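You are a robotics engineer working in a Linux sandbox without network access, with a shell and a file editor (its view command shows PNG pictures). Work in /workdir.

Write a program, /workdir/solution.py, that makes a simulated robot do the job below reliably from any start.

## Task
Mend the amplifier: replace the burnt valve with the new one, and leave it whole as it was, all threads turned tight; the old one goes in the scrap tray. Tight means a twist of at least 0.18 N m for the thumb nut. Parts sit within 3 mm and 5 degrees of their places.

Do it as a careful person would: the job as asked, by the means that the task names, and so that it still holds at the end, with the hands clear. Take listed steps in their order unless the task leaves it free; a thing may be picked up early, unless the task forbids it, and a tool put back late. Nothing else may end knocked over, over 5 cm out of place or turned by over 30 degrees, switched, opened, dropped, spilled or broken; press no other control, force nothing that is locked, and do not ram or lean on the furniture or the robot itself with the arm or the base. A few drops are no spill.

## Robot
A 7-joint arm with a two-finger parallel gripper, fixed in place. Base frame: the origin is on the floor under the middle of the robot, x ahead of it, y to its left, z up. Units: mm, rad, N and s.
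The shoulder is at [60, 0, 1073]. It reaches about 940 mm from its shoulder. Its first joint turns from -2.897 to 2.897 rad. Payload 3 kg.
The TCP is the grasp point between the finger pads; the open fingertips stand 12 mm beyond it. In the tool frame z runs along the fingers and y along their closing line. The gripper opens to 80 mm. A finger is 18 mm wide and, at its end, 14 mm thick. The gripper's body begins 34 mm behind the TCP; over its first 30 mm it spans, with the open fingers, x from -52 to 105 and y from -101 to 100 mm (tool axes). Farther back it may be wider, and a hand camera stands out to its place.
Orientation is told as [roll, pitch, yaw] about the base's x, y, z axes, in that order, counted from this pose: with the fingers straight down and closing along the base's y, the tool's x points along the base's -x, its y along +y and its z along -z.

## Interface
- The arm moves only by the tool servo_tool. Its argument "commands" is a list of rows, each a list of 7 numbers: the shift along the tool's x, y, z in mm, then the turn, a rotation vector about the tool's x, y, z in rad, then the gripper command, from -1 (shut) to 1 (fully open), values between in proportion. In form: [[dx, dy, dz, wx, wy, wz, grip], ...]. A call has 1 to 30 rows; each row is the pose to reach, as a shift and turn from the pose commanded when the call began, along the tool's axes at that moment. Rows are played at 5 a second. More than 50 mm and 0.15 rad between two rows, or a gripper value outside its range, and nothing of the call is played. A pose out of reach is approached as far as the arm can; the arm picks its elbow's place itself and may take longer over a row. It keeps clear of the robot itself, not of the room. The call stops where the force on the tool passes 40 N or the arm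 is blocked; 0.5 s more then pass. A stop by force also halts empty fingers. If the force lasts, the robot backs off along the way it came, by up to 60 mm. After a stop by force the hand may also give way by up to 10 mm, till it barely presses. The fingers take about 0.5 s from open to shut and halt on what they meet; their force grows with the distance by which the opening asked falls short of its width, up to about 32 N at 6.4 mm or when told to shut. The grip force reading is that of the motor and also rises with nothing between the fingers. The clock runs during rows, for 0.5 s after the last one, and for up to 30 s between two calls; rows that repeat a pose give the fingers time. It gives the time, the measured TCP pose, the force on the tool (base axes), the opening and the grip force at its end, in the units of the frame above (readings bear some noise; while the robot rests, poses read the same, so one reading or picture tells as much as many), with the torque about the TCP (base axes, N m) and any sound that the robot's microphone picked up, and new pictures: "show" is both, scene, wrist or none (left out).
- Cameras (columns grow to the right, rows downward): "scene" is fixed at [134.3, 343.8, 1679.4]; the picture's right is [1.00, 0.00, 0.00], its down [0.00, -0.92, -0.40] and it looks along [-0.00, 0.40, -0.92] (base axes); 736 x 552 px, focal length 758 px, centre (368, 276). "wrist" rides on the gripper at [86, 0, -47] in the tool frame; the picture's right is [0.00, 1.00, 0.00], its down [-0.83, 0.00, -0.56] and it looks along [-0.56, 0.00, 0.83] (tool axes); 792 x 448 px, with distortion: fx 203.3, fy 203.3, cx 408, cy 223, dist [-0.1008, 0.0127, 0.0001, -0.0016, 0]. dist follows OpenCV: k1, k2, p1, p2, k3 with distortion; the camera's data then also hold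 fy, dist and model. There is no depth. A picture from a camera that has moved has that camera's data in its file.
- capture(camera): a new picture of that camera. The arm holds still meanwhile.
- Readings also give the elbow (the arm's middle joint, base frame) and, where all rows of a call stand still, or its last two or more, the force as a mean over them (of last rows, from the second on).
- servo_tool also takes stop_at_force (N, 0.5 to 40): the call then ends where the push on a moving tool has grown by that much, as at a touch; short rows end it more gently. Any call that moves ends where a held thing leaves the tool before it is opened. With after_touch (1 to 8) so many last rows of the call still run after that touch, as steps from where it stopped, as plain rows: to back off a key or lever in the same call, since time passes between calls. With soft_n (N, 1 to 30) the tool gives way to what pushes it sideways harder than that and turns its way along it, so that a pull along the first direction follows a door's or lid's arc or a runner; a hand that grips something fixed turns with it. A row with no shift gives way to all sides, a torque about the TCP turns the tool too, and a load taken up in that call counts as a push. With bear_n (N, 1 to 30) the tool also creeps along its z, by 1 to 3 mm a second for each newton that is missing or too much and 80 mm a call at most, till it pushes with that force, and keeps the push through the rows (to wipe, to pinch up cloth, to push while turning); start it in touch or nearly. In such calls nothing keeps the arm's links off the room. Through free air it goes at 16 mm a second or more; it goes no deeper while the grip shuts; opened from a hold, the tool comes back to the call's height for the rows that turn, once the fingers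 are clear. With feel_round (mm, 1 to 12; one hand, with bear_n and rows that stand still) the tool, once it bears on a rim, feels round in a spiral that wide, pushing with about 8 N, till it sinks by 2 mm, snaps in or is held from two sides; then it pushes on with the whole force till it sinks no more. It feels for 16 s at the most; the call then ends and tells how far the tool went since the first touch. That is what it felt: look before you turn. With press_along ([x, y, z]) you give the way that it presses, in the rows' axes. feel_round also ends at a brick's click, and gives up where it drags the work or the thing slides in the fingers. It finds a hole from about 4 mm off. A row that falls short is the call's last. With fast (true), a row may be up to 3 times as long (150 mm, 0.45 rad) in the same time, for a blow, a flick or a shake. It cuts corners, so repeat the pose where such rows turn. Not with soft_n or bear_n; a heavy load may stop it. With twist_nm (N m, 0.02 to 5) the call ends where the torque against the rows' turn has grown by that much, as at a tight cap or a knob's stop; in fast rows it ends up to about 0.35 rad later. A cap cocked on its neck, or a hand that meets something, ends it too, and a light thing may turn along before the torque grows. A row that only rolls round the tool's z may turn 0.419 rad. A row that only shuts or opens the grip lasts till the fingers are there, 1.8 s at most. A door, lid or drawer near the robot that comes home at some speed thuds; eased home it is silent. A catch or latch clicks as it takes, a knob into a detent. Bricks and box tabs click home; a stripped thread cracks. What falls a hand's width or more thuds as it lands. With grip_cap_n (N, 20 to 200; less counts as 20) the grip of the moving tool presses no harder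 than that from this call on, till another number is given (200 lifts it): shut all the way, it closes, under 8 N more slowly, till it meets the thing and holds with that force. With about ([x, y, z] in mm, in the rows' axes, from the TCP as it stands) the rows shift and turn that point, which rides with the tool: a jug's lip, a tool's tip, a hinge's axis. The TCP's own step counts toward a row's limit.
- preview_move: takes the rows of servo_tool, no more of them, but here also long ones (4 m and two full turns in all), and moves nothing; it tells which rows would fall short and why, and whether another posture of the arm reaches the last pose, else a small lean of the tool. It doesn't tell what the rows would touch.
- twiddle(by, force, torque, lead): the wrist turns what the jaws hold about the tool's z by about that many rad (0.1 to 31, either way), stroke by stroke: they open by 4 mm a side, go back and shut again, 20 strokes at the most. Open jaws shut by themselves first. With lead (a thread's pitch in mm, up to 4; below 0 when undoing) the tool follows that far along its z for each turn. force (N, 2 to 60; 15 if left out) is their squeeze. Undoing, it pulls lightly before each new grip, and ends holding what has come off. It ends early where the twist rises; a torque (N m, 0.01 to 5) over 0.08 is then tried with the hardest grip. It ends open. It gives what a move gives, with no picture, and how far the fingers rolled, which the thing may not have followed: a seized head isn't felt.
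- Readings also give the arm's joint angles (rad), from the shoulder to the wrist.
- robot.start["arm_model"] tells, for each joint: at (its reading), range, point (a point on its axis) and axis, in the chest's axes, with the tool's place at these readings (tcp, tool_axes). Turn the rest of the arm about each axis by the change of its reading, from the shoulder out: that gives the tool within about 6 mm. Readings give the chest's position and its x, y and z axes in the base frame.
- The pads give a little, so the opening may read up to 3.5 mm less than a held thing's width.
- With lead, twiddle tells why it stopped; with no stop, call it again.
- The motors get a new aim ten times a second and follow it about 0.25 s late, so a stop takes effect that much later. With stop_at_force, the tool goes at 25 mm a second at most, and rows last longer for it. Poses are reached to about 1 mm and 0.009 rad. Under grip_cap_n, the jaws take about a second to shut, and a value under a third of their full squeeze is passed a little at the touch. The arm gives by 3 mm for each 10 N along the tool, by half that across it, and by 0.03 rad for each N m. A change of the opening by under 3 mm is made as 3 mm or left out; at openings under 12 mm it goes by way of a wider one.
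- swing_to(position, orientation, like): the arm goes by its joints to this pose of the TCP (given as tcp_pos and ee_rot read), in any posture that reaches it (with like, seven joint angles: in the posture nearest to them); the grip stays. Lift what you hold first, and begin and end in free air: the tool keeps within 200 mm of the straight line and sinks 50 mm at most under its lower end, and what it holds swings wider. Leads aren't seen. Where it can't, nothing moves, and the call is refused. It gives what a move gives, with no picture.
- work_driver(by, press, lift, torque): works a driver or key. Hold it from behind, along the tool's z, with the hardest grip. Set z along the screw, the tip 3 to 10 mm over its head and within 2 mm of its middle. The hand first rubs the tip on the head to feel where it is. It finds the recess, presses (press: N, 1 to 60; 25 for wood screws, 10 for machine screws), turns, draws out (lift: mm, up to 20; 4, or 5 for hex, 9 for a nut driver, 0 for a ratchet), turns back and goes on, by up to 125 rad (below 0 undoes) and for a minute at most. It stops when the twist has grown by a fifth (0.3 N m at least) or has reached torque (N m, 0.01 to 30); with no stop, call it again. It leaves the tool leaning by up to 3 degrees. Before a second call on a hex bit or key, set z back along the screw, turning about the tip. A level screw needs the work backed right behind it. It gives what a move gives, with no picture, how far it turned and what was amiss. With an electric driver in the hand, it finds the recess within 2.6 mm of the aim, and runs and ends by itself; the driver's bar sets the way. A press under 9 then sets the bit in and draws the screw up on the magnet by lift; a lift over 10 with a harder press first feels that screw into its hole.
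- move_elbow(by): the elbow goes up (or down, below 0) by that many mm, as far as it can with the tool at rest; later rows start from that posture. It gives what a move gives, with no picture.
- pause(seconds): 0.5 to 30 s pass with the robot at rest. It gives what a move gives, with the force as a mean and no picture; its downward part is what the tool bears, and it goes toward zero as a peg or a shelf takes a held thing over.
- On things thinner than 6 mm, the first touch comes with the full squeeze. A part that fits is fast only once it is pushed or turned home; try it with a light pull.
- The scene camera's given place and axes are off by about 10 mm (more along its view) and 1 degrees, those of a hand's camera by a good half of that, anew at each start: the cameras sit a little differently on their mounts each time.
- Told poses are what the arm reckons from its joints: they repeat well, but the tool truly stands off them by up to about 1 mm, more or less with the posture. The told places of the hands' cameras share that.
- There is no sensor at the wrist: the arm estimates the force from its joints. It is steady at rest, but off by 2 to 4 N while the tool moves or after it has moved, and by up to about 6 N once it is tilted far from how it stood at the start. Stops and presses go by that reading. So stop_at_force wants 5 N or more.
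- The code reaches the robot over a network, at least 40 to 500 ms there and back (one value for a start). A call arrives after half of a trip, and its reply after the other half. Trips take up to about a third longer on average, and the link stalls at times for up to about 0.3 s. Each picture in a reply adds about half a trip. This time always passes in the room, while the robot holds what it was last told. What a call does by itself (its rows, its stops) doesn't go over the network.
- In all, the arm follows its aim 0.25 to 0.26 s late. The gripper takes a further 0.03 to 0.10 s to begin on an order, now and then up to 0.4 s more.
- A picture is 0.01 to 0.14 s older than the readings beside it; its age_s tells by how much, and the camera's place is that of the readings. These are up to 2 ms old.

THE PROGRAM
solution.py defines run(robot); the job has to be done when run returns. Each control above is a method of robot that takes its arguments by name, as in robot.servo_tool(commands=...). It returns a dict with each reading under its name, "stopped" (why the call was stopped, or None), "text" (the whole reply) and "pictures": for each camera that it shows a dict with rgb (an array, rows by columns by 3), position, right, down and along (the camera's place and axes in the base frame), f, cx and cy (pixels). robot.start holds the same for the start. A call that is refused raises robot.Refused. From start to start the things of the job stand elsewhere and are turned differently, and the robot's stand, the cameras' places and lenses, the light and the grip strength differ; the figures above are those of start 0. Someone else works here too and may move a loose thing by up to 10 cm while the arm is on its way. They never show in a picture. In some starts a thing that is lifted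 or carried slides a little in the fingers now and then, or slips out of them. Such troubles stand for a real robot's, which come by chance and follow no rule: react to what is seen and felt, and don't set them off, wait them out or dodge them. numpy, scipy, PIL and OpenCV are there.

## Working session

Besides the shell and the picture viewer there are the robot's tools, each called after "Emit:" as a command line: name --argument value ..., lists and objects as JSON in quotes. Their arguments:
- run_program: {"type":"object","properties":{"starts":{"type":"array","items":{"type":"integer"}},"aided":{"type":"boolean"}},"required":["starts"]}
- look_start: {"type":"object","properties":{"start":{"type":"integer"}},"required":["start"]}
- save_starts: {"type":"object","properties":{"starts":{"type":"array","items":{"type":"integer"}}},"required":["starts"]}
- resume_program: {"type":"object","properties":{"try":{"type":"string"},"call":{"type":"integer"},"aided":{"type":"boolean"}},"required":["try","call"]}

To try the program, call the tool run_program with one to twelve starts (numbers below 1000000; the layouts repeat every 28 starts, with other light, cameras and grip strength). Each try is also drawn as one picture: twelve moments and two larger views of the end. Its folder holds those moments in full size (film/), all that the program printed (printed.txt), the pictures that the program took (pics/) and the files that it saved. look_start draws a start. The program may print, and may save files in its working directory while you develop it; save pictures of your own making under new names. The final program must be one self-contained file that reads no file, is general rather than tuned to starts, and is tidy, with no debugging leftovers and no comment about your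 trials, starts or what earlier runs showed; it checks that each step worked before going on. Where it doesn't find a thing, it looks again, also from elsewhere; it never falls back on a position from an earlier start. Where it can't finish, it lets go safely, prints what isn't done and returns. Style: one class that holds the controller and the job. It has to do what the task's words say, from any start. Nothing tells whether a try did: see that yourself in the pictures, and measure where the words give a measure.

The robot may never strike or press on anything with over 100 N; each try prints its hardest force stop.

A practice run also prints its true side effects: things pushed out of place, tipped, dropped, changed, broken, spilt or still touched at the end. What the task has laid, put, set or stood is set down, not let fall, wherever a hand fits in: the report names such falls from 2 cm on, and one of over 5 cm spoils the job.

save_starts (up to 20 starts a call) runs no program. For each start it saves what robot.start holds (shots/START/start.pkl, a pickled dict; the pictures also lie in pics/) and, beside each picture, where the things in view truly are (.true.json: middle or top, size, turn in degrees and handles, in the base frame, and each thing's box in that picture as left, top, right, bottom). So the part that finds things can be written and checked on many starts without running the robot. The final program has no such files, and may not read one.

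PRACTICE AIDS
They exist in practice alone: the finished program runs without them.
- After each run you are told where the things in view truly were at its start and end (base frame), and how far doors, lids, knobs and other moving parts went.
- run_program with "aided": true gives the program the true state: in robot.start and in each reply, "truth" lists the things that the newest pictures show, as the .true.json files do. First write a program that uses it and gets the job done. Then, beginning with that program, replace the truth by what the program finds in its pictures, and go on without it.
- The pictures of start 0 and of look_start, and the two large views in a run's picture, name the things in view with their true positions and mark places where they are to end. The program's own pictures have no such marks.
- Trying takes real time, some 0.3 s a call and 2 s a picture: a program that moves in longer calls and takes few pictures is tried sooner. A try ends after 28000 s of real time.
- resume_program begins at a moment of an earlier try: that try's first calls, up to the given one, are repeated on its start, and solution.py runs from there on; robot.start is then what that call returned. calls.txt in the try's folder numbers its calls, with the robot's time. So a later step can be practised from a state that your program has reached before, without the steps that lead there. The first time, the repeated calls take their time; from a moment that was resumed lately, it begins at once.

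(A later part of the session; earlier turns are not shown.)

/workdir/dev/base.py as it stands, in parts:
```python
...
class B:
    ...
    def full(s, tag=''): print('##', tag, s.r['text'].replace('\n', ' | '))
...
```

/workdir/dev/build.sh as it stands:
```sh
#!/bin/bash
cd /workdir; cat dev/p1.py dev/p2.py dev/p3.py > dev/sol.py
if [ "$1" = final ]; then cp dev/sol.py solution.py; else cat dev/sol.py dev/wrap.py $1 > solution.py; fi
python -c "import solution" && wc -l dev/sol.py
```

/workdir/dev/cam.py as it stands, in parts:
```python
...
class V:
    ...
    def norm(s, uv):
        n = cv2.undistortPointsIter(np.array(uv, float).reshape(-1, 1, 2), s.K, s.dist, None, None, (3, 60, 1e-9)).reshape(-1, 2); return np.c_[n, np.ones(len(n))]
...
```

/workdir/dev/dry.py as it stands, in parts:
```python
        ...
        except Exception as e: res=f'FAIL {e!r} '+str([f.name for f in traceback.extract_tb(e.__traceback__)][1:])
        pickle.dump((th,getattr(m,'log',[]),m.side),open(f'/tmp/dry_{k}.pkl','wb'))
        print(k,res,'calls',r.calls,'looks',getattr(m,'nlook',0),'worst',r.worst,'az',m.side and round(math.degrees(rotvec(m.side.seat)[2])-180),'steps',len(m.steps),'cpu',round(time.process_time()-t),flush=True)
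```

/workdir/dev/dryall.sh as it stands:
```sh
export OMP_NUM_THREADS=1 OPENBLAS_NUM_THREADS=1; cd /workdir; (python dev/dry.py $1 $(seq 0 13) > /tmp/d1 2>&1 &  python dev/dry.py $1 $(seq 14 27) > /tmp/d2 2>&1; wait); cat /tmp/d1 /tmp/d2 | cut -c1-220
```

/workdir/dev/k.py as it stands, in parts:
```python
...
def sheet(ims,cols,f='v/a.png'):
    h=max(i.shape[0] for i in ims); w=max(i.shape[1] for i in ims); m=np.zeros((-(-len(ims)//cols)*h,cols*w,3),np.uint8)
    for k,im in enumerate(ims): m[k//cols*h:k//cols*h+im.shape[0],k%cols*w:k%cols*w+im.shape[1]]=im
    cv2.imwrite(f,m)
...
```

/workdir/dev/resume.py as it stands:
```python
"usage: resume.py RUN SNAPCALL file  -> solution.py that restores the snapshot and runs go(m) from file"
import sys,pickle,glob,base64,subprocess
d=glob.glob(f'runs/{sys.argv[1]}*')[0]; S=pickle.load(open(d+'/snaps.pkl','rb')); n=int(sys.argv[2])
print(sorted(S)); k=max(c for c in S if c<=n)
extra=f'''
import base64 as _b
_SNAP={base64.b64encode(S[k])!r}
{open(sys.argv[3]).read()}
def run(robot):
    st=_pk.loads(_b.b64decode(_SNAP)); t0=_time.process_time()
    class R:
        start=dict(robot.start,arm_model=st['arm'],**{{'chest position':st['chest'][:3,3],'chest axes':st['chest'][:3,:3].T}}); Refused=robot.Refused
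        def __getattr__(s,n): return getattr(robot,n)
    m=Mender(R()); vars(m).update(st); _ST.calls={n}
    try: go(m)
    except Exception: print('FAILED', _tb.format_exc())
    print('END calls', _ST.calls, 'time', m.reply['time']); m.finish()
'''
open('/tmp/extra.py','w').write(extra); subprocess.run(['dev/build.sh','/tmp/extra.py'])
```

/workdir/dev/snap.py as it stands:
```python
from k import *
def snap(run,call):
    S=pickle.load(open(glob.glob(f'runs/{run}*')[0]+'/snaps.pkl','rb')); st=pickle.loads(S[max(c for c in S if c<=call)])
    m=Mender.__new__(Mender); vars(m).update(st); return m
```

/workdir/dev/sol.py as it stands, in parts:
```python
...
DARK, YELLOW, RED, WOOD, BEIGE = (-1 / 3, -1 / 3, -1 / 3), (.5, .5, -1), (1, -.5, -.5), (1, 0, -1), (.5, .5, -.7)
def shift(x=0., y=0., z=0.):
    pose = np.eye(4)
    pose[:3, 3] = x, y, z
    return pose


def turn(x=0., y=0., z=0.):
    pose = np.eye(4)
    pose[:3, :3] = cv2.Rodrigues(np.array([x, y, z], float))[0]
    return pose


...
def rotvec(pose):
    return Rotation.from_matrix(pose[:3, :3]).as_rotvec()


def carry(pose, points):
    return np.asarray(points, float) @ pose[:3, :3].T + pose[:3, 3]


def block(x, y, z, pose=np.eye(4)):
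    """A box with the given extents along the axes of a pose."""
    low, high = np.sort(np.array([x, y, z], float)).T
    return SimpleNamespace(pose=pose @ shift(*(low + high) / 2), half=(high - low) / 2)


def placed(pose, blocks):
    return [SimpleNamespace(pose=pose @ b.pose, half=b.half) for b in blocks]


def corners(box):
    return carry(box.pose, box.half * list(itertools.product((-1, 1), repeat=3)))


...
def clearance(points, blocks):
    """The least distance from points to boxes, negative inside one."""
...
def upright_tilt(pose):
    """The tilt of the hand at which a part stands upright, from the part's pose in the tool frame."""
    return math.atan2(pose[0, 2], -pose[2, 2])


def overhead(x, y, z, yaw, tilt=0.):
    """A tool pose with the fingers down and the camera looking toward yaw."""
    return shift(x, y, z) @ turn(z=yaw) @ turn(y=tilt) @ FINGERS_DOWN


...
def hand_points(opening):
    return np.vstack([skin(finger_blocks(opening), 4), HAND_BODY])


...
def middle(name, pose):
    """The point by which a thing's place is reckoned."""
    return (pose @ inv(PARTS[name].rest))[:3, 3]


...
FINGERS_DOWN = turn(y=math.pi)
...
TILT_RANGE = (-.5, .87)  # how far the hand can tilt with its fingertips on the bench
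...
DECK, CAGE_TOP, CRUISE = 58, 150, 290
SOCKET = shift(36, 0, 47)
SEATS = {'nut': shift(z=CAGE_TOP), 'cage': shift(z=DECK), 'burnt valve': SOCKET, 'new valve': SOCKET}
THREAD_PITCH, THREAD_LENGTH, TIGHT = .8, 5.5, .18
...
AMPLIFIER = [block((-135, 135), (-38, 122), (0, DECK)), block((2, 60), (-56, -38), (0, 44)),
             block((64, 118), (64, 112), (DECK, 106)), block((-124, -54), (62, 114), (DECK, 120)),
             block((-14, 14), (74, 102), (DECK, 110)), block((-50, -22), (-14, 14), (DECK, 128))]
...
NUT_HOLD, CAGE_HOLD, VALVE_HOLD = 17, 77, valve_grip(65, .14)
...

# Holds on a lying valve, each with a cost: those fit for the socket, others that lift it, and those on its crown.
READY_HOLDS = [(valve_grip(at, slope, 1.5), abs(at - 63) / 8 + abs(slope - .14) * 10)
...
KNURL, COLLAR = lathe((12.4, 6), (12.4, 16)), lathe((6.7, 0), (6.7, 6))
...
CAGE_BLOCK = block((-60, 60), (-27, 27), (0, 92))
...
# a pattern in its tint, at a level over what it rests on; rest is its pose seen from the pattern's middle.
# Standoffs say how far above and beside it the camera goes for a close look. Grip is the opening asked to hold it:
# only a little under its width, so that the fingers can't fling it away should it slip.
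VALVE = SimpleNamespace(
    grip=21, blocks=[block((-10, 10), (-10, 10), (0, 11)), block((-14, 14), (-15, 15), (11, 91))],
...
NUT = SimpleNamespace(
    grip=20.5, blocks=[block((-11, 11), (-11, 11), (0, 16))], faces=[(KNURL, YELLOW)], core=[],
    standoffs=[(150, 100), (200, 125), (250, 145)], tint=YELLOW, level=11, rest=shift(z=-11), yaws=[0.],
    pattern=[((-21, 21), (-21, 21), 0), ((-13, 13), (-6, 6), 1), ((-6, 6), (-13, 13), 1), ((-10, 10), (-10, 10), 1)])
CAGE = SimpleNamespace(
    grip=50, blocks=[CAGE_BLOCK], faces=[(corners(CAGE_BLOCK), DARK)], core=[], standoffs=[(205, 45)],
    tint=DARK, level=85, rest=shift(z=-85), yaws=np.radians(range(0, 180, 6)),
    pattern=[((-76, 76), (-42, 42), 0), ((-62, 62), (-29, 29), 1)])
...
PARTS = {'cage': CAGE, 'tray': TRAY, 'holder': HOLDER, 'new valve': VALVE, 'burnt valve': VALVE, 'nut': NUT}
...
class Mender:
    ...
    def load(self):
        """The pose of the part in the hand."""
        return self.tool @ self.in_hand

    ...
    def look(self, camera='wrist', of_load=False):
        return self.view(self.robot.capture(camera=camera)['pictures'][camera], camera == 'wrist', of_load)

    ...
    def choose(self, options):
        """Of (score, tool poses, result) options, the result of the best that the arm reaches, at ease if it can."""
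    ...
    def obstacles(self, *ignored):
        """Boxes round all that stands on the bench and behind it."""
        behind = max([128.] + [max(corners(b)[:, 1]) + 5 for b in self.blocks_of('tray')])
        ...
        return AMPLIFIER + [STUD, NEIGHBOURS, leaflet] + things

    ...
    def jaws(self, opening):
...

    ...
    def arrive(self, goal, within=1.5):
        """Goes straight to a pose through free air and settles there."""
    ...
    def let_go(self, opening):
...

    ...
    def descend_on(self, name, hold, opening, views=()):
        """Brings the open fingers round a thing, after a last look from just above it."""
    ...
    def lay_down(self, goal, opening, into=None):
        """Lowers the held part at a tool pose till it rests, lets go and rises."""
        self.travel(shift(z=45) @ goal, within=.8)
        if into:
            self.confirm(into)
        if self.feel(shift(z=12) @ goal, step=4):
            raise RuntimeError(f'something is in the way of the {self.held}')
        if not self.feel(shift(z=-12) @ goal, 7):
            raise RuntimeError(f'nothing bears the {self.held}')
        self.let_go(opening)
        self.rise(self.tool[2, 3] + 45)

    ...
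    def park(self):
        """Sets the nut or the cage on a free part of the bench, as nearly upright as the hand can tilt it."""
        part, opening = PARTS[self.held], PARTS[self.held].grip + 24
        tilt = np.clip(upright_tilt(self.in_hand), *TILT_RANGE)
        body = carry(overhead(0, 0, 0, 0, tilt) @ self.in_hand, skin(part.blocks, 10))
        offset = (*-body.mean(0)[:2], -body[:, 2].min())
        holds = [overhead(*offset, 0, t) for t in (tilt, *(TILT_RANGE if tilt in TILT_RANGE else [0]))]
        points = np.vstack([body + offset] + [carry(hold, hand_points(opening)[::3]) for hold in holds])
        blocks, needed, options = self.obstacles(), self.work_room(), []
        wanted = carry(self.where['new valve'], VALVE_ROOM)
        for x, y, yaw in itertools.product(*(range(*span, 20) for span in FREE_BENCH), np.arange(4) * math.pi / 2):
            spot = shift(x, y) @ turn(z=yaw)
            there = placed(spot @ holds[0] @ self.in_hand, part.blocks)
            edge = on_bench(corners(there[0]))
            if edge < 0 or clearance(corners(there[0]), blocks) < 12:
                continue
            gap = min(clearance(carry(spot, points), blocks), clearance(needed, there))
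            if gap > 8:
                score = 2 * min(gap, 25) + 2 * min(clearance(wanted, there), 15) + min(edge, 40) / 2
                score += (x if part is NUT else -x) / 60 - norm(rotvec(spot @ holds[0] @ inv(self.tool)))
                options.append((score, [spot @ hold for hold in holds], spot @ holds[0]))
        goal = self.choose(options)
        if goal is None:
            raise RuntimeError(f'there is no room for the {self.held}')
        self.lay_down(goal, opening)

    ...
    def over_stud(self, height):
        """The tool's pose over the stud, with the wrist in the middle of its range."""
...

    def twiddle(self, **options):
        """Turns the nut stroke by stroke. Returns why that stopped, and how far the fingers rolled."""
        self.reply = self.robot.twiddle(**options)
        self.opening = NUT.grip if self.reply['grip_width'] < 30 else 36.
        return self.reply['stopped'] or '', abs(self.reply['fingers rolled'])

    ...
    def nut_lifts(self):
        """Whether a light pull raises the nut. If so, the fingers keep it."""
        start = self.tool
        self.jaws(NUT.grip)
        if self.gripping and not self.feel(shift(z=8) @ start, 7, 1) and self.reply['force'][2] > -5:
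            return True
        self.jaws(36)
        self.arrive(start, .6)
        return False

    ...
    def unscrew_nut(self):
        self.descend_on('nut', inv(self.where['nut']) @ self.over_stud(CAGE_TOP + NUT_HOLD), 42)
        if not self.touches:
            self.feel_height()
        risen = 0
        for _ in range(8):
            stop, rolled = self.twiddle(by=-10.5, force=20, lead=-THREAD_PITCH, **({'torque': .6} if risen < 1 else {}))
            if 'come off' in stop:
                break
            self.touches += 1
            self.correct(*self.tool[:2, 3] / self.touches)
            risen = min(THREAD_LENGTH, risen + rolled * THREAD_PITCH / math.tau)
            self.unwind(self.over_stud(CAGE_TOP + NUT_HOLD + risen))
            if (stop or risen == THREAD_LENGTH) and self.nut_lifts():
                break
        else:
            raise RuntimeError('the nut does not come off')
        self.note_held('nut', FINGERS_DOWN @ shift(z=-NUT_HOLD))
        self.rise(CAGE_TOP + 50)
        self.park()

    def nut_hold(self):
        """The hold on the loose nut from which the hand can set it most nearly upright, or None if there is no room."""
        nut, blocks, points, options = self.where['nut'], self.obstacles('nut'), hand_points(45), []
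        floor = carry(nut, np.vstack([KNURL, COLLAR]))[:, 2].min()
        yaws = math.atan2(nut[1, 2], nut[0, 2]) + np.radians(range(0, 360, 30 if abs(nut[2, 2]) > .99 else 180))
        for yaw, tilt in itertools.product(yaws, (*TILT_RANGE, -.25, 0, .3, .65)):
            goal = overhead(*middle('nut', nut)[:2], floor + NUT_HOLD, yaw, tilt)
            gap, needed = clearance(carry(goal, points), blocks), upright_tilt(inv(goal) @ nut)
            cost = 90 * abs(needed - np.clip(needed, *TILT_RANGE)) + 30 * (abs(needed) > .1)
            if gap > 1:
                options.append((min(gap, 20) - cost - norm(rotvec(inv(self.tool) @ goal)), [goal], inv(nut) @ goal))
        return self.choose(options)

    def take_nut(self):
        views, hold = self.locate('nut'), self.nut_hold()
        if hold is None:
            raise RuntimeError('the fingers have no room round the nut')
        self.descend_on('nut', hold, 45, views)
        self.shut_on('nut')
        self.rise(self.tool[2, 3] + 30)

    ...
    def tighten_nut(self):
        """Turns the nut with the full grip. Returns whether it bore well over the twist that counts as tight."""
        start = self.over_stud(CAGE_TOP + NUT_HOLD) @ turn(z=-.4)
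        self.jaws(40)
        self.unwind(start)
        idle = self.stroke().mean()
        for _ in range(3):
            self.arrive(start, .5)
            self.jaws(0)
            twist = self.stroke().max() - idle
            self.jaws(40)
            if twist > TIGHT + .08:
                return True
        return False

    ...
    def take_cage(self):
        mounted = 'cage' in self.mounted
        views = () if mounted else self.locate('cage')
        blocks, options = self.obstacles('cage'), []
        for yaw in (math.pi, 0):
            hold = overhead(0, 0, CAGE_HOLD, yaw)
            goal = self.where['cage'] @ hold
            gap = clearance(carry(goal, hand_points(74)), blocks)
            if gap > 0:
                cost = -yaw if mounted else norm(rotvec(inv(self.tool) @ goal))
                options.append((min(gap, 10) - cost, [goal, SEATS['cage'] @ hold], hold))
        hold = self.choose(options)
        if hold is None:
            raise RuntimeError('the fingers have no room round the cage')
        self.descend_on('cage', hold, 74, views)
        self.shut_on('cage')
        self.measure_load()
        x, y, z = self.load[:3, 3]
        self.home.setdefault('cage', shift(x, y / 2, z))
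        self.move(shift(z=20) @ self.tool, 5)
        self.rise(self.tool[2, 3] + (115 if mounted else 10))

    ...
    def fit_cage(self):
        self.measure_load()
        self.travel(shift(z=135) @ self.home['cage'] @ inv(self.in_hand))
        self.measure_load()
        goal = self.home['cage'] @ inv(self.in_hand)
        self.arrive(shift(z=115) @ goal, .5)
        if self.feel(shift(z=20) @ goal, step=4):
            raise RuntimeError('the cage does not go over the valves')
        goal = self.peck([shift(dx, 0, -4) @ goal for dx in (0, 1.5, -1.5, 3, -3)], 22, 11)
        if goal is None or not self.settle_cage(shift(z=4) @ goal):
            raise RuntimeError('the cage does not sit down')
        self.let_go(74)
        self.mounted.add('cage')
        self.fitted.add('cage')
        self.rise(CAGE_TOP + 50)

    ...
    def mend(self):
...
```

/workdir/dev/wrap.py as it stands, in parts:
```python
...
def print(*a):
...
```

```bash
cd /workdir; time bash dev/dryall.sh 0
cat > dev/plotdry.py <<'E'
from k import *
import sol
ims=[]
for k in range(28):
    th,log,side=pickle.load(open(f'/tmp/dry_{k}.pkl','rb'))
    im=np.full((230,350,3),255,np.uint8); P=lambda p:np.round(np.c_[(p[:,0]+200)/2,(200-p[:,1])/2]).astype(np.int32)
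    def poly(bl,c):
        for b in bl: cv2.fillConvexPoly(im,cv2.convexHull(P(corners(b))),c)
    cv2.rectangle(im,(5,0),(332,205),(200,220,240),-1)
    for p in P(side.points[side.points[:,2]<100]): cv2.circle(im,tuple(p.tolist()),1,(180,180,180))
    poly(AMPLIFIER,(120,160,160))
    for n,c in (('tray',(0,0,255)),('holder',(0,120,200)),('new valve',(200,100,0))):
        if n in th: poly(placed(th[n],PARTS[n].blocks),c)
    for n,p in log:
        if n in('nut','cage') and p[2,3]<40: poly(placed(p,PARTS[n].blocks),(0,200,255) if n=='nut' else (0,0,0))
    cv2.putText(im,str(k),(5,15),0,.5,(0,0,0)); ims.append(im)
sheet(ims,5)
E
python dev/plotdry.py
```

```text
0 ok calls 165 looks 19 worst (1.8, ['scrap_valve', 'lay_down', 'let_go']) az -42 steps 13 cpu 20
1 ok calls 178 looks 22 worst (1.8, ['scrap_valve', 'lay_down', 'let_go']) az -35 steps 14 cpu 23
2 ok calls 149 looks 16 worst (1.8, ['scrap_valve', 'lay_down', 'let_go']) az -42 steps 12 cpu 21
3 ok calls 153 looks 16 worst (1.8, ['scrap_valve', 'lay_down', 'let_go']) az -35 steps 12 cpu 18
4 ok calls 153 looks 16 worst (1.8, ['scrap_valve', 'lay_down', 'let_go']) az -42 steps 12 cpu 16
5 ok calls 168 looks 19 worst (1.8, ['scrap_valve', 'lay_down', 'let_go']) az -92 steps 13 cpu 25
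6 ok calls 152 looks 16 worst (1.8, ['scrap_valve', 'lay_down', 'let_go']) az -42 steps 12 cpu 21
7 ok calls 155 looks 16 worst (1.8, ['scrap_valve', 'lay_down', 'let_go']) az -92 steps 12 cpu 19
8 ok calls 164 looks 19 worst (1.8, ['scrap_valve', 'lay_down', 'let_go']) az -42 steps 13 cpu 25
9 ok calls 171 looks 19 worst (1.8, ['scrap_valve', 'lay_down', 'let_go']) az -35 steps 13 cpu 33
10 ok calls 153 looks 16 worst (1.8, ['scrap_valve', 'lay_down', 'let_go']) az -35 steps 12 cpu 16
11 ok calls 169 looks 19 worst (1.8, ['scrap_valve', 'lay_down', 'let_go']) az -35 steps 13 cpu 20
12 ok calls 171 looks 19 worst (1.8, ['scrap_valve', 'lay_down', 'let_go']) az -42 steps 13 cpu 20
13 ok calls 167 looks 19 worst (1.8, ['scrap_valve', 'lay_down', 'let_go']) az -92 steps 13 cpu 17
14 ok calls 154 looks 16 worst (1.8, ['scrap_valve', 'lay_down', 'let_go']) az -35 steps 12 cpu 17
15 ok calls 172 looks 19 worst (1.8, ['scrap_valve', 'lay_down', 'let_go']) az -35 steps 13 cpu 21
16 ok calls 166 looks 19 worst (1.8, ['scrap_valve', 'lay_down', 'let_go']) az -42 steps 13 cpu 23
17 ok calls 171 looks 19 worst (-1.2, ['scrap_valve', 'lay_down', 'move']) az -42 steps 13 cpu 22
18 ok calls 154 looks 16 worst (1.8, ['scrap_valve', 'lay_down', 'let_go']) az -42 steps 12 cpu 15
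19 ok calls 168 looks 19 worst (1.8, ['scrap_valve', 'lay_down', 'let_go']) az -92 steps 14 cpu 20
20 ok calls 153 looks 16 worst (1.8, ['scrap_valve', 'lay_down', 'let_go']) az -42 steps 12 cpu 19
21 ok calls 153 looks 16 worst (1.8, ['scrap_valve', 'lay_down', 'let_go']) az -42 steps 12 cpu 19
22 ok calls 157 looks 16 worst (1.8, ['scrap_valve', 'lay_down', 'let_go']) az -35 steps 12 cpu 19
23 ok calls 153 looks 16 worst (1.7, ['scrap_valve', 'lay_down', 'move']) az -92 steps 12 cpu 15
    short 0.029 [ 2.86  0.44 -1.79  2.41  0.34  0.97  1.94] ['fit_valve', 'travel', 'cross_to', 'move', 'play']
24 ok calls 153 looks 16 worst (1.8, ['scrap_valve', 'lay_down', 'let_go']) az -92 steps 12 cpu 16
25 ok calls 156 looks 16 worst (1.8, ['scrap_valve', 'lay_down', 'let_go']) az -35 steps 12 cpu 19
26 ok calls 153 looks 16 worst (1.8, ['scrap_valve', 'lay_down', 'let_go']) az -42 steps 12 cpu 17
27 ok calls 170 looks 19 worst (1.8, ['scrap_valve', 'lay_down', 'let_go']) az -35 steps 13 cpu 29
real	4m55.655s
user	9m24.781s
sys	0m0.277s
```

View /workdir/v/a.png

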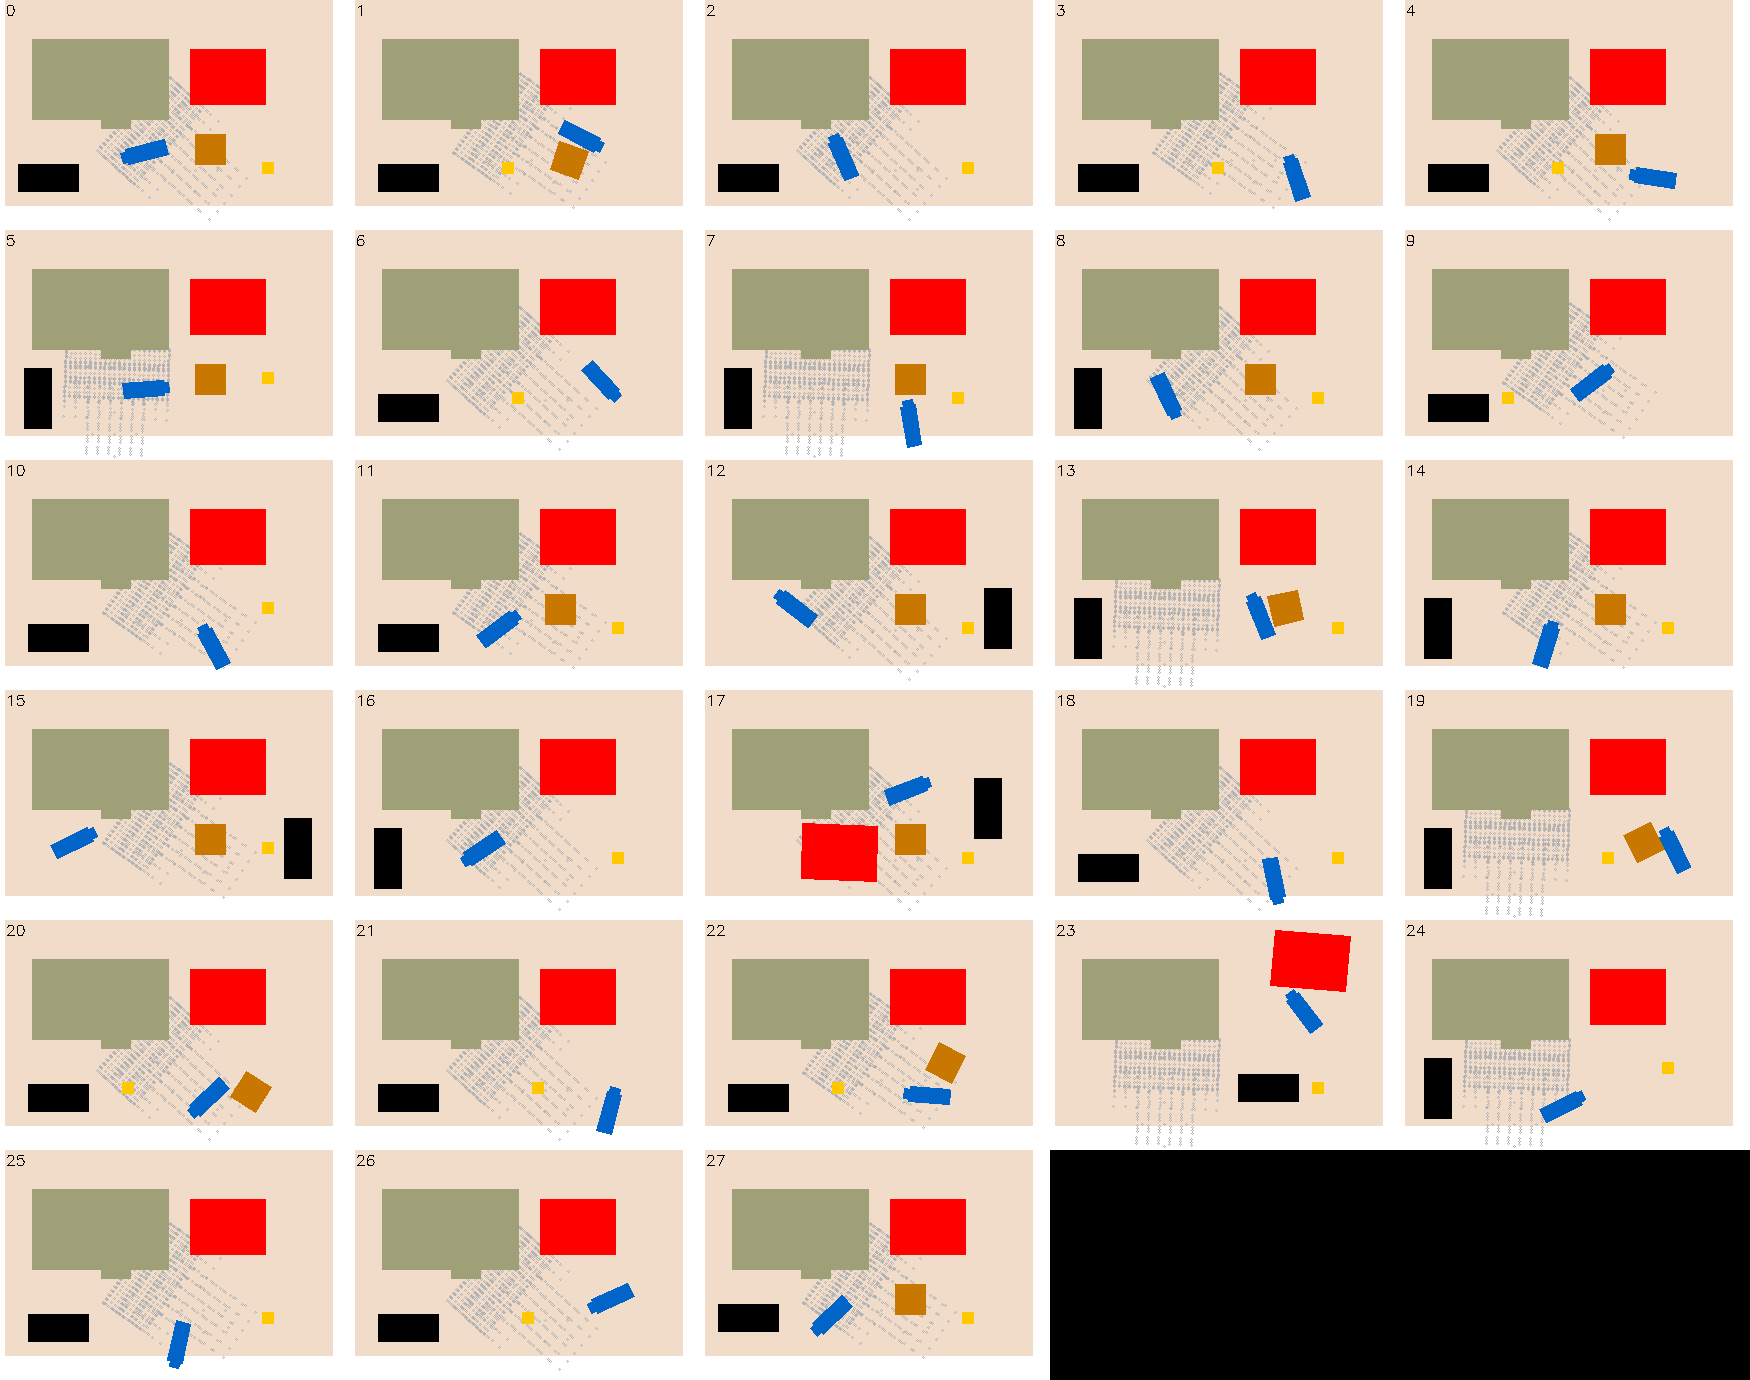

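```bash
cd /workdir; cat > dev/cover.py <<'E'
import sys; sys.path.insert(0,'dev')
from snap import *
m=snap('033_start64',260)
del m.where['nut']; mode=sys.argv[1]
blocks=m.obstacles('nut')
P={o:hand_points(o) for o in (45,34)}
def hold(x,y,opts):
    near=[b for b in blocks if clearance(np.array([[x,y,20.]]),[b])<98 or True]
    for o,h,roll,tilt,yaw in opts:
        goal=shift(x,y,h)@turn(z=yaw)@turn(y=tilt)@turn(x=roll)@FINGERS_DOWN
        p=carry(goal,P[o])
        if p[:,2].min()>-1.5 and clearance(p,near)>1: return True
    return False
base=list(itertools.product([45],[17],[0],(0,*TILT_RANGE,-.25,.3,.65),np.radians(range(0,360,30))))
ext=list(itertools.product([34],[17,23],[0,.25,-.25],(0,*TILT_RANGE,-.25,.3,.65),np.radians(range(0,360,15))))
im=np.full((460,700,3),255,np.uint8); Q=lambda p:np.round(np.c_[(p[:,0]+200),(200-p[:,1])]).astype(np.int32)
for b in blocks:
    if b.half[2]<150: cv2.fillConvexPoly(im,cv2.convexHull(Q(corners(b))),(200,200,200))
n=[0,0,0]
for x in range(-170,400,10):
    for y in range(-160,120,8):
        if clearance(np.array([[x,y,8.]]),[b for b in blocks if b.half[2]>2])<12: continue
        k=0 if hold(x,y,base) else 1 if hold(x,y,ext) else 2; n[k]+=1
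        cv2.circle(im,tuple(Q(np.array([[x,y]]))[0].tolist()),3,[(0,180,0),(0,200,255),(0,0,255)][k],-1)
print(n); cv2.imwrite('v/a.png',cv2.resize(im,None,fx=1.6,fy=1.6))
E
time python dev/cover.py a
```

```text
[816, 87, 135]
real	3m28.568s
user	3m28.644s
sys	0m0.072s
```

View /workdir/v/a.png

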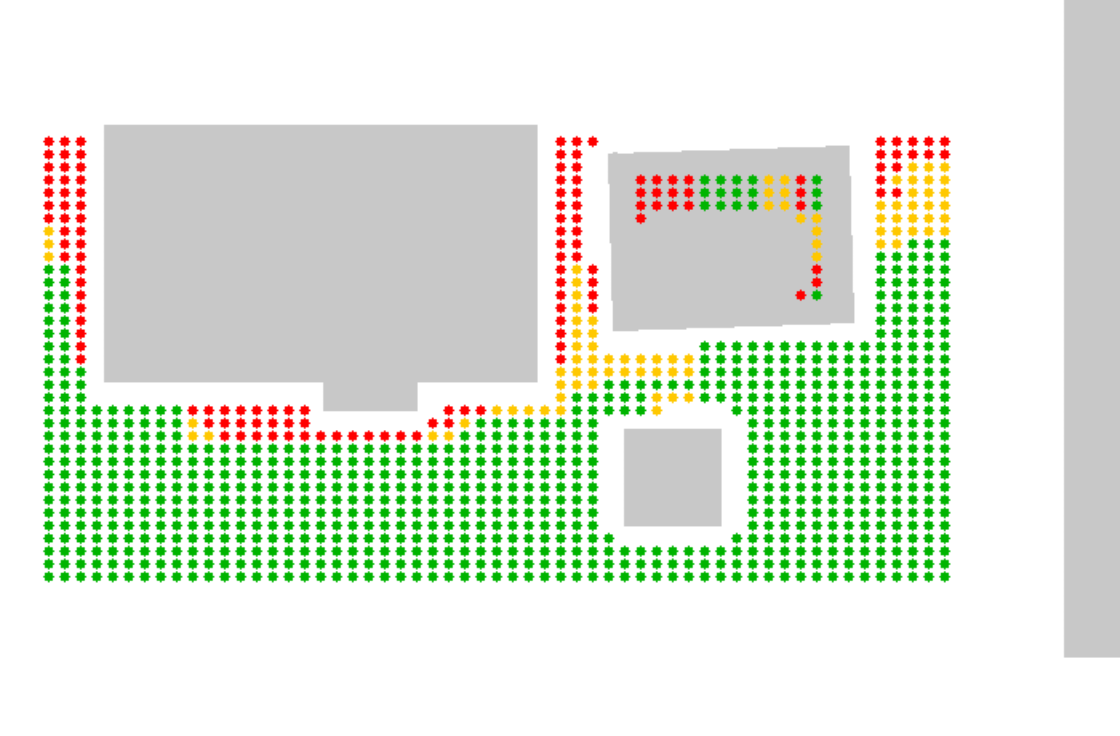

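```bash
cd /workdir; cat > dev/cover.py <<'E'
import sys; sys.path.insert(0,'dev')
from snap import *
m=snap('033_start64',260)
del m.where['nut']; mode=sys.argv[1]
if 'o' in mode: del m.where['cage']
blocks=m.obstacles('nut')
P={o:hand_points(o) for o in (45,34)}
def pts(opts):
    out=[]
    for o,h,roll,tilt,yaw,off in opts:
        goal=turn(z=yaw)@shift(off,0,h)@turn(y=tilt)@turn(x=roll)@FINGERS_DOWN
        p=carry(goal,P[o])
        if p[:,2].min()>-1.5: out.append(p[p[:,2]<165])
    return out
def hold(x,y,ps):
    near=sorted(blocks,key=lambda b:clearance(np.array([[x,y,40.]]),[b]))
    return any(all(clearance(p+(x,y,0),[b])>1 for b in near) for p in ps)
base=pts(itertools.product([45],[17],[0],(0,*TILT_RANGE,-.25,.3,.65),np.radians(range(0,360,30)),[0]))
ext=pts([(34,h,r,t,yaw,off) for h,r,t,yaw in itertools.product([17,21],[0,.25,-.25],(0,-.6,-.5,-.25,.3,.65,.87),np.radians(range(0,360,15))) for off in ([0,-7*np.sign(t)] if 's' in mode and t else [0])])
print(len(base),len(ext))
im=np.full((460,700,3),255,np.uint8); Q=lambda p:np.round(np.c_[(p[:,0]+200),(200-p[:,1])]).astype(np.int32)
for b in blocks:
    if b.half[2]<150: cv2.fillConvexPoly(im,cv2.convexHull(Q(corners(b))),(200,200,200))
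n=[0,0,0]
for x in range(-170,400,10):
    for y in range(-91,120,8):
        if clearance(np.array([[x,y,8.]]),[b for b in blocks if b.half[2]>2])<12: continue
        k=0 if hold(x,y,base) else 1 if hold(x,y,ext) else 2; n[k]+=1
        cv2.circle(im,tuple(Q(np.array([[x,y]]))[0].tolist()),3,[(0,180,0),(0,200,255),(0,0,255)][k],-1)
print(n); cv2.imwrite(f'v/c_{mode}.png',im[60:320,:620])
E
export OMP_NUM_THREADS=1; time (python dev/cover.py s & python dev/cover.py o; wait; python dev/cover.py os); python -c "
import cv2,numpy as np
cv2.imwrite('v/a.png',cv2.resize(np.vstack([cv2.imread(f'v/c_{m}.png') for m in ('s','o','os')]),None,fx=1.4,fy=1.4))"
```

```text
48 360
[385, 85, 143]
48 624
[383, 78, 152]
48 624
[385, 93, 135]
real	1m45.051s
user	2m19.488s
sys	0m0.228s
```

View /workdir/v/a.png

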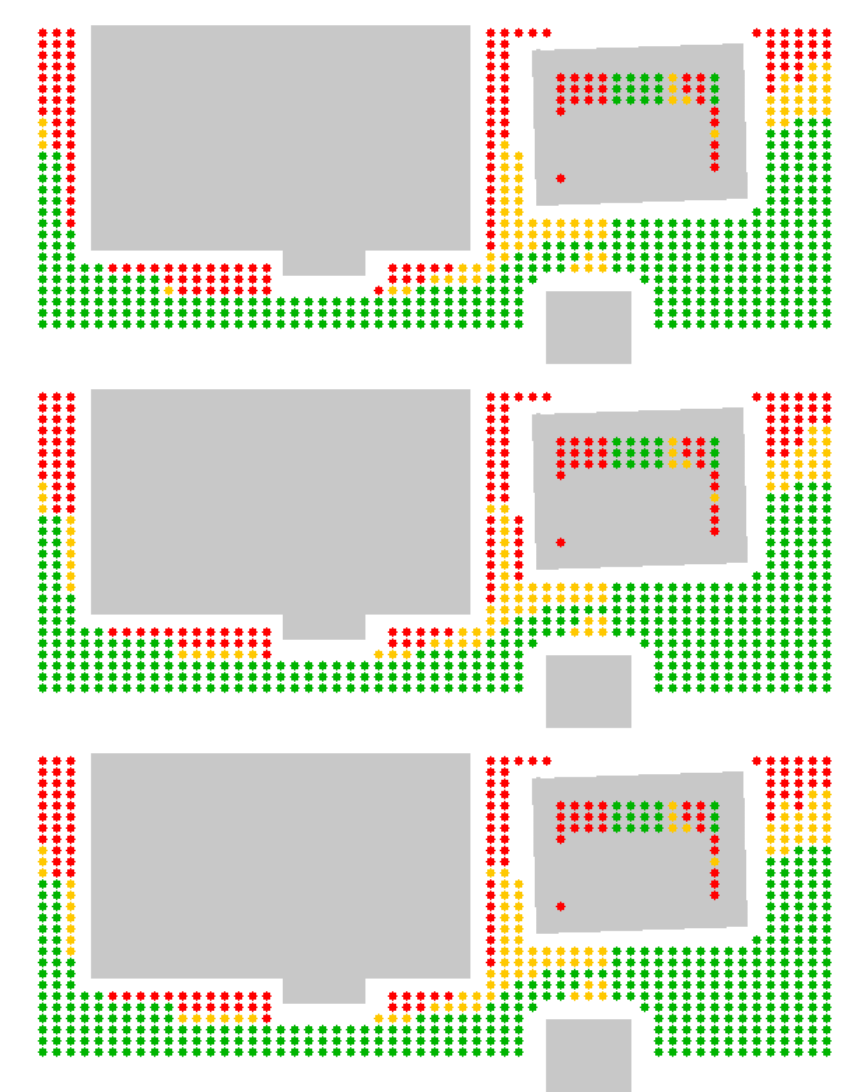

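```bash
cd /workdir; sed -i 's/\[0,-7\*np.sign(t)\]/[0,9*np.sign(t)]/' dev/cover.py
export OMP_NUM_THREADS=1; time (python dev/cover.py s & python dev/cover.py os; wait); python -c "
import cv2,numpy as np
cv2.imwrite('v/a.png',cv2.resize(np.vstack([cv2.imread(f'v/c_{m}.png') for m in ('s','os')]),None,fx=1.4,fy=1.4))"
```

```text
48 624
[385, 124, 104]
48 624
[383, 118, 112]
real	0m54.400s
user	1m43.923s
sys	0m0.156s
```

View /workdir/v/a.png

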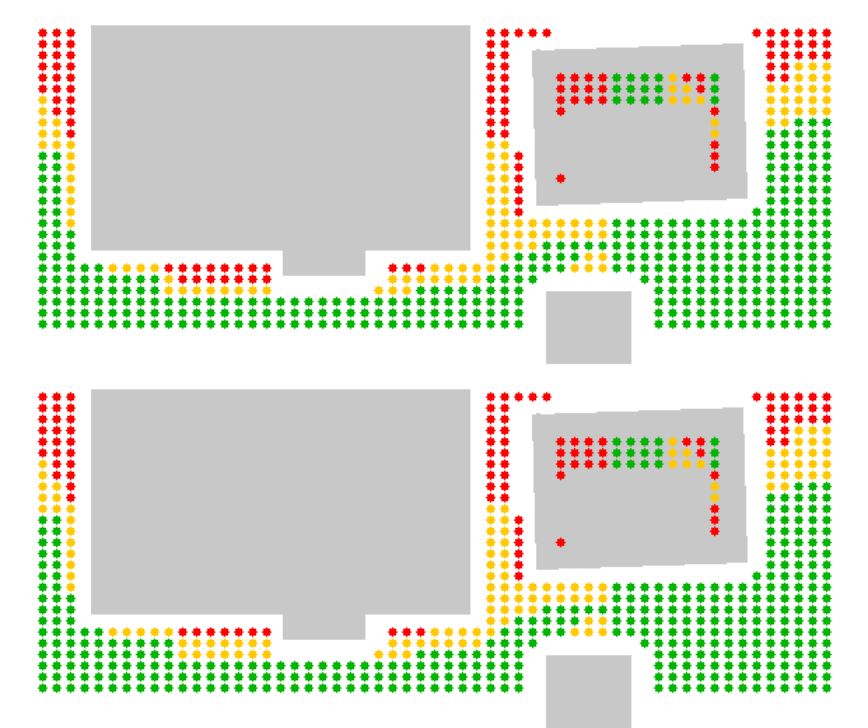

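```bash
cd /workdir; python - <<'E'
s=open('dev/p2.py').read()
s=s.replace("""# Holds on a lying valve, each""","""# Holds on the loose nut, each with a cost: the plain ones, and for tight corners those with the very tips or a lean.
NUT_HOLDS = ([(overhead(0, 0, NUT_HOLD, 0, tilt), 0) for tilt in (*TILT_RANGE, -.25, 0, .3, .65)]
             + [(overhead(math.copysign(9, tilt), 0, NUT_HOLD, 0, tilt), 25) for tilt in (*TILT_RANGE, .65)]
             + [(overhead(0, 0, NUT_HOLD + 4, 0, tilt) @ turn(x=lean), 20)
                for tilt in (-.25, 0, .3) for lean in (-.25, 0, .25)])

# Holds on a lying valve, each""")
s=s.replace("""# Standoffs say how far above and beside it the camera goes for a close look. Grip is the opening asked to hold it:
# only a little under its width, so that the fingers can't fling it away should it slip.""",
"""# Standoffs say how far above and beside it the camera goes for a close look. Grip is the opening asked to hold it:
# only a little under its width, so that the fingers can't fling it away should it slip. Loose is the opening that
# goes round it, and berth is the place near which it is best set aside.""")
s=s.replace("grip=20.5, blocks=[block((-11, 11), (-11, 11), (0, 16))], faces=[(KNURL, YELLOW)], core=[],\n    standoffs","grip=20.5, loose=38, berth=(90, -120), blocks=[block((-11, 11), (-11, 11), (0, 16))], faces=[(KNURL, YELLOW)],\n    core=[], standoffs")
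s=s.replace("""    core=[], standoffs=[(150, 100), (200, 125), (250, 145)], tint=YELLOW, level=11, rest=shift(z=-11), yaws=[0.],""","""    core=[], standoffs=[(150, 100), (200, 125), (250, 145)], tint=YELLOW, level=11, rest=shift(z=-11), yaws=[0.],""")
s=s.replace("""    grip=50, blocks=[CAGE_BLOCK], faces=[(corners(CAGE_BLOCK), DARK)], core=[], standoffs=[(205, 45)],
    tint=DARK, level=85,""","""    grip=50, loose=74, berth=(-90, -120), blocks=[CAGE_BLOCK], faces=[(corners(CAGE_BLOCK), DARK)], core=[],
    standoffs=[(205, 45)], tint=DARK, level=85,""")
open('dev/p2.py','w').write(s)
s=open('dev/p3.py').read()
a=s.index("    def nut_hold(self):"); b=s.index("    def take_nut(self):")
s=s[:a]+'''    def nut_hold(self):
        """The hold on the loose nut from which the hand can set it most nearly upright, or None if there is no room."""
        nut, blocks, points, options = self.where['nut'], self.obstacles('nut'), hand_points(NUT.loose), []
        foot = shift(*middle('nut', nut)[:2], carry(nut, np.vstack([KNURL, COLLAR]))[:, 2].min())
        for (hold, cost), yaw in itertools.product(NUT_HOLDS, np.radians(range(0, 360, 15))):
            goal = foot @ turn(z=yaw + math.atan2(nut[1, 2], nut[0, 2])) @ hold
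            skew, needed = abs(goal[:3, 1] @ nut[:3, 2]), upright_tilt(inv(goal) @ nut)
            gap = clearance(carry(goal, points), blocks) if skew < .28 else 0
            cost += 90 * (skew + abs(needed - np.clip(needed, *TILT_RANGE))) + 30 * (abs(needed) > .1)
            if gap > 1:
                options.append((min(gap, 20) - cost - norm(rotvec(inv(self.tool) @ goal)), [goal], inv(nut) @ goal))
        return self.choose(options)

'''+s[b:]
s=s.replace("self.descend_on('nut', hold, 45, views)","self.descend_on('nut', hold, NUT.loose, views)")
s=s.replace("part, opening = PARTS[self.held], PARTS[self.held].grip + 24\n","part = PARTS[self.held]\n")
s=s.replace("[carry(hold, hand_points(opening)[::3]) for hold in holds])\n        blocks, needed","[carry(hold, hand_points(part.loose)[::3]) for hold in holds])\n        blocks, needed")
s=s.replace("""min(clearance(wanted, there), 15) + min(edge, 40) / 2
                score += (x if part is NUT else -x) / 60 - norm(rotvec(spot @ holds[0] @ inv(self.tool)))""",
"""min(clearance(wanted, there), 15) + min(edge, 45) / 2
                score -= math.dist((x, y), part.berth) / 20 + norm(rotvec(spot @ holds[0] @ inv(self.tool)))""")
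s=s.replace("""{self.held}')
        self.lay_down(goal, opening)""","""{self.held}')
        self.lay_down(goal, part.loose)""")
s=s.replace("hand_points(74)","hand_points(CAGE.loose)").replace("self.descend_on('cage', hold, 74, views)","self.descend_on('cage', hold, CAGE.loose, views)").replace("self.let_go(74)","self.let_go(CAGE.loose)")
s=s.replace("self.over_stud(CAGE_TOP + NUT_HOLD), 42)","self.over_stud(CAGE_TOP + NUT_HOLD), NUT.loose + 4)")
s=s.replace("self.reply['grip_width'] < 30 else 36.","self.reply['grip_width'] < 30 else NUT.loose").replace("        self.jaws(36)\n        self.arrive(start, .6)","        self.jaws(NUT.loose)\n        self.arrive(start, .6)")
s=s.replace("self.jaws(40)","self.jaws(NUT.loose)")
open('dev/p3.py','w').write(s)
E
grep -n "jaws(\|let_go(\|opening" dev/p3.py; dev/build.sh; awk 'length>120' dev/sol.py
cat > dev/cover.py <<'E'
import sys; sys.path.insert(0,'dev')
from snap import *
m=snap('033_start64',260)
del m.where['nut']
blocks=m.obstacles('nut'); P=hand_points(NUT.loose)
def pts(holds): return [p[p[:,2]<165] for p in (carry(turn(z=y)@h,P) for h,c in holds for y in np.radians(range(0,360,15)))]
def hold(x,y,ps):
    near=sorted(blocks,key=lambda b:clearance(np.array([[x,y,40.]]),[b]))
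    return any(all(clearance(p+(x,y,0),[b])>1 for b in near) for p in ps)
base,ext=pts(NUT_HOLDS[:6]),pts(NUT_HOLDS[6:])
print([round(carry(h,P)[:,2].min(),1) for h,c in NUT_HOLDS])
im=np.full((460,700,3),255,np.uint8); Q=lambda p:np.round(np.c_[(p[:,0]+200),(200-p[:,1])]).astype(np.int32)
for b in blocks:
    if b.half[2]<150: cv2.fillConvexPoly(im,cv2.convexHull(Q(corners(b))),(200,200,200))
n=[0,0,0]
for x in range(-170,400,10):
    for y in range(-91,120,8):
        if clearance(np.array([[x,y,8.]]),[b for b in blocks if b.half[2]>2])<12: continue
        k=0 if hold(x,y,base) else 1 if hold(x,y,ext) else 2; n[k]+=1
        cv2.circle(im,tuple(Q(np.array([[x,y]]))[0].tolist()),3,[(0,180,0),(0,200,255),(0,0,255)][k],-1)
print(n); cv2.imwrite(f'v/a.png',cv2.resize(im[60:320,:620],None,fx=1.4,fy=1.4))
E
python dev/cover.py
```

```text
17:        self.opening = 80.                 # the opening last asked of the jaws
45:        return self.reply['grip_width'] > self.opening + 1.8
159:        commands = [[*map(float, row), self.opening / 40 - 1] for row in rows]
164:    def jaws(self, opening):
165:        self.opening = float(opening)
278:            gap = clearance(carry(goal, hand_points(self.opening)), self.obstacles())
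527:        self.jaws(PARTS[name].grip)
528:        if not self.gripping or self.reply['grip_width'] > self.opening + 11:
532:    def let_go(self, opening):
534:        self.jaws(opening)
549:    def descend_on(self, name, hold, opening, views=()):
551:        self.jaws(opening)
560:    def lay_down(self, goal, opening, into=None):
569:        self.let_go(opening)
622:        self.opening = NUT.grip if self.reply['grip_width'] < 30 else NUT.loose
633:        self.jaws(NUT.grip)
636:        self.jaws(NUT.loose)
714:        self.jaws(NUT.loose)
719:            self.jaws(0)
721:            self.jaws(NUT.loose)
786:        self.let_go(CAGE.loose)
802:        self.jaws(34)
846:        """The best of (hold, cost) pairs for a lying valve that scores at least so much, and its opening; or None."""
848:        for opening in (36, 44):
849:            points = hand_points(opening)
852:                gap = min(clearance(carry(goal, points), blocks), opening / 2 - 14)
854:                    options.append((gap - cost, [goal], (hold, opening)))
917:        self.let_go(36)
945:        self.let_go(34)
951:            self.jaws(0)
994:            self.jaws(min(80, max(self.opening, self.reply['grip_width'] + 8)))
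1493 dev/sol.py
[np.float64(-7.7), np.float64(-3.6), np.float64(3.1), np.float64(5.0), np.float64(2.9), np.float64(2.0), np.float64(-7.7), np.float64(-3.6), np.float64(2.0), np.float64(-0.4), np.float64(7.1), np.float64(-0.4), np.float64(1.2), np.float64(9.0), np.float64(1.2), np.float64(-0.6), np.float64(6.9), np.float64(-0.6)]
[405, 77, 131]
```

View /workdir/v/a.png

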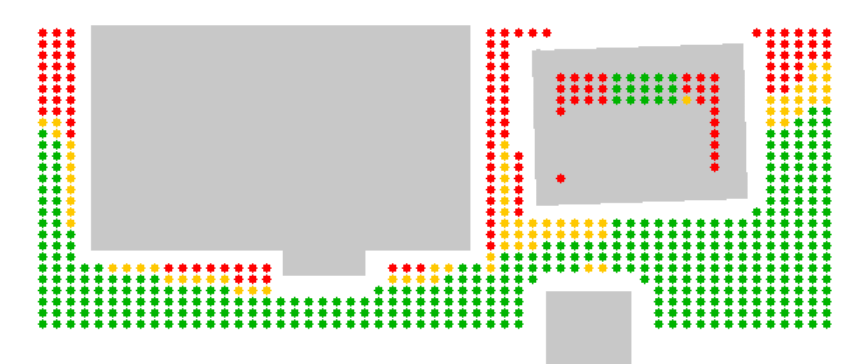

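```bash
cd /workdir; sed -e 's/^base,ext=.*/base,ext=pts(NUT_HOLDS[:6]),pts(NUT_HOLDS[6:9])/; s#v/a.png#v/c1.png#' dev/cover.py > /tmp/c1.py;  sed -e 's/^base,ext=.*/base,ext=pts(NUT_HOLDS[:9]),pts([(overhead(0,0,NUT_HOLD+1,0,t)@turn(x=l),0) for t in (-.25,0,.3,.65) for l in (-.13,.13)])/; s#v/a.png#v/c2.png#' dev/cover.py > /tmp/c2.py; export OMP_NUM_THREADS=1; python /tmp/c1.py & python /tmp/c2.py; wait; python -c "
import cv2,numpy as np
cv2.imwrite('v/a.png',np.vstack([cv2.imread(f'v/c{m}.png') for m in (1,2)]))"
```

```text
[np.float64(-7.7), np.float64(-3.6), np.float64(3.1), np.float64(5.0), np.float64(2.9), np.float64(2.0), np.float64(-7.7), np.float64(-3.6), np.float64(2.0), np.float64(-0.4), np.float64(7.1), np.float64(-0.4), np.float64(1.2), np.float64(9.0), np.float64(1.2), np.float64(-0.6), np.float64(6.9), np.float64(-0.6)]
[405, 29, 179]
[np.float64(-7.7), np.float64(-3.6), np.float64(3.1), np.float64(5.0), np.float64(2.9), np.float64(2.0), np.float64(-7.7), np.float64(-3.6), np.float64(2.0), np.float64(-0.4), np.float64(7.1), np.float64(-0.4), np.float64(1.2), np.float64(9.0), np.float64(1.2), np.float64(-0.6), np.float64(6.9), np.float64(-0.6)]
[434, 34, 145]
```

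View /workdir/v/a.png

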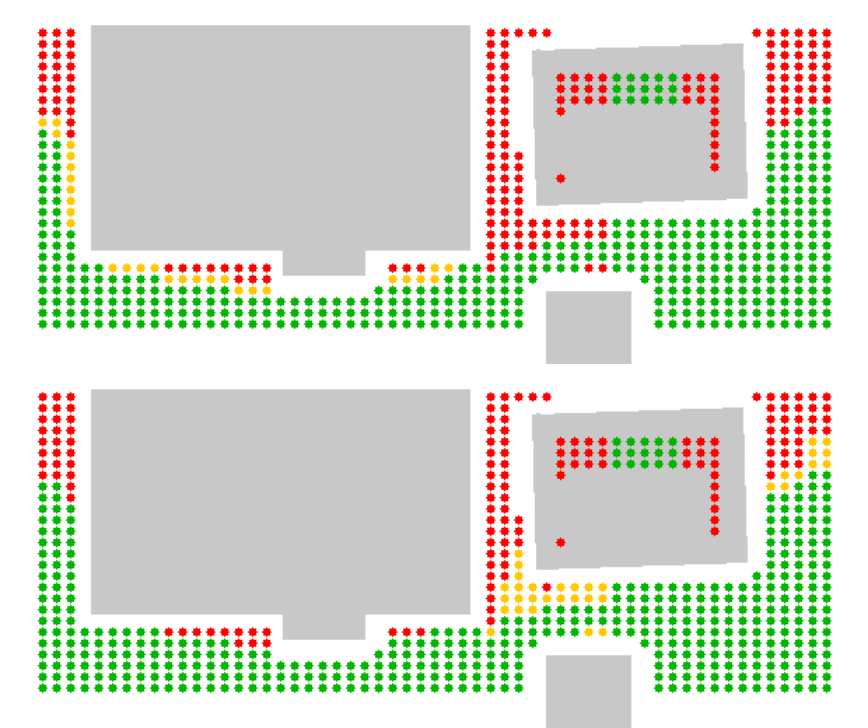

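```bash
cd /workdir; python - <<'E'
s=open('dev/p2.py').read()
a=s.index("             + [(overhead(0, 0, NUT_HOLD + 4"); b=s.index("# Holds on a lying valve")
s=s[:a]+"             + [(overhead(0, 0, NUT_HOLD + 1, 0) @ turn(x=lean), 15) for lean in (-.13, .13)])\n\n"+s[b:]
open('dev/p2.py','w').write(s)
E
cat > /tmp/go.py <<'E'
def go(m): m.mend()
E
python dev/resume.py 033_start64 214 /tmp/go.py; grep -n "^214\|^195" runs/033_start64*/printed.txt; sed -n 212,218p runs/033_start64*/calls.txt | cut -c1-150
```

```text
1492 dev/sol.py
[0, 22, 41, 44, 45, 51, 65, 73, 98, 114, 126, 135, 155, 176, 195, 214, 219, 221, 225, 229, 231, 235, 239, 241, 245, 249, 251, 255, 259, 261, 265, 269, 271, 275, 279, 281, 285, 289, 291, 295, 299, 301, 306, 310, 312, 316, 320, 322, 326]
96:195 t582 > fit_cage []
103:214 t619 > take_nut []
104:214 t619 > locate ['nut']
212 615.8 s servo_tool
213 618.0 s servo_tool
214 619.4 s servo_tool
215 624.2 s swing_to
216 625.6 s servo_tool
217 625.9 s capture
218 629.1 s swing_to
```

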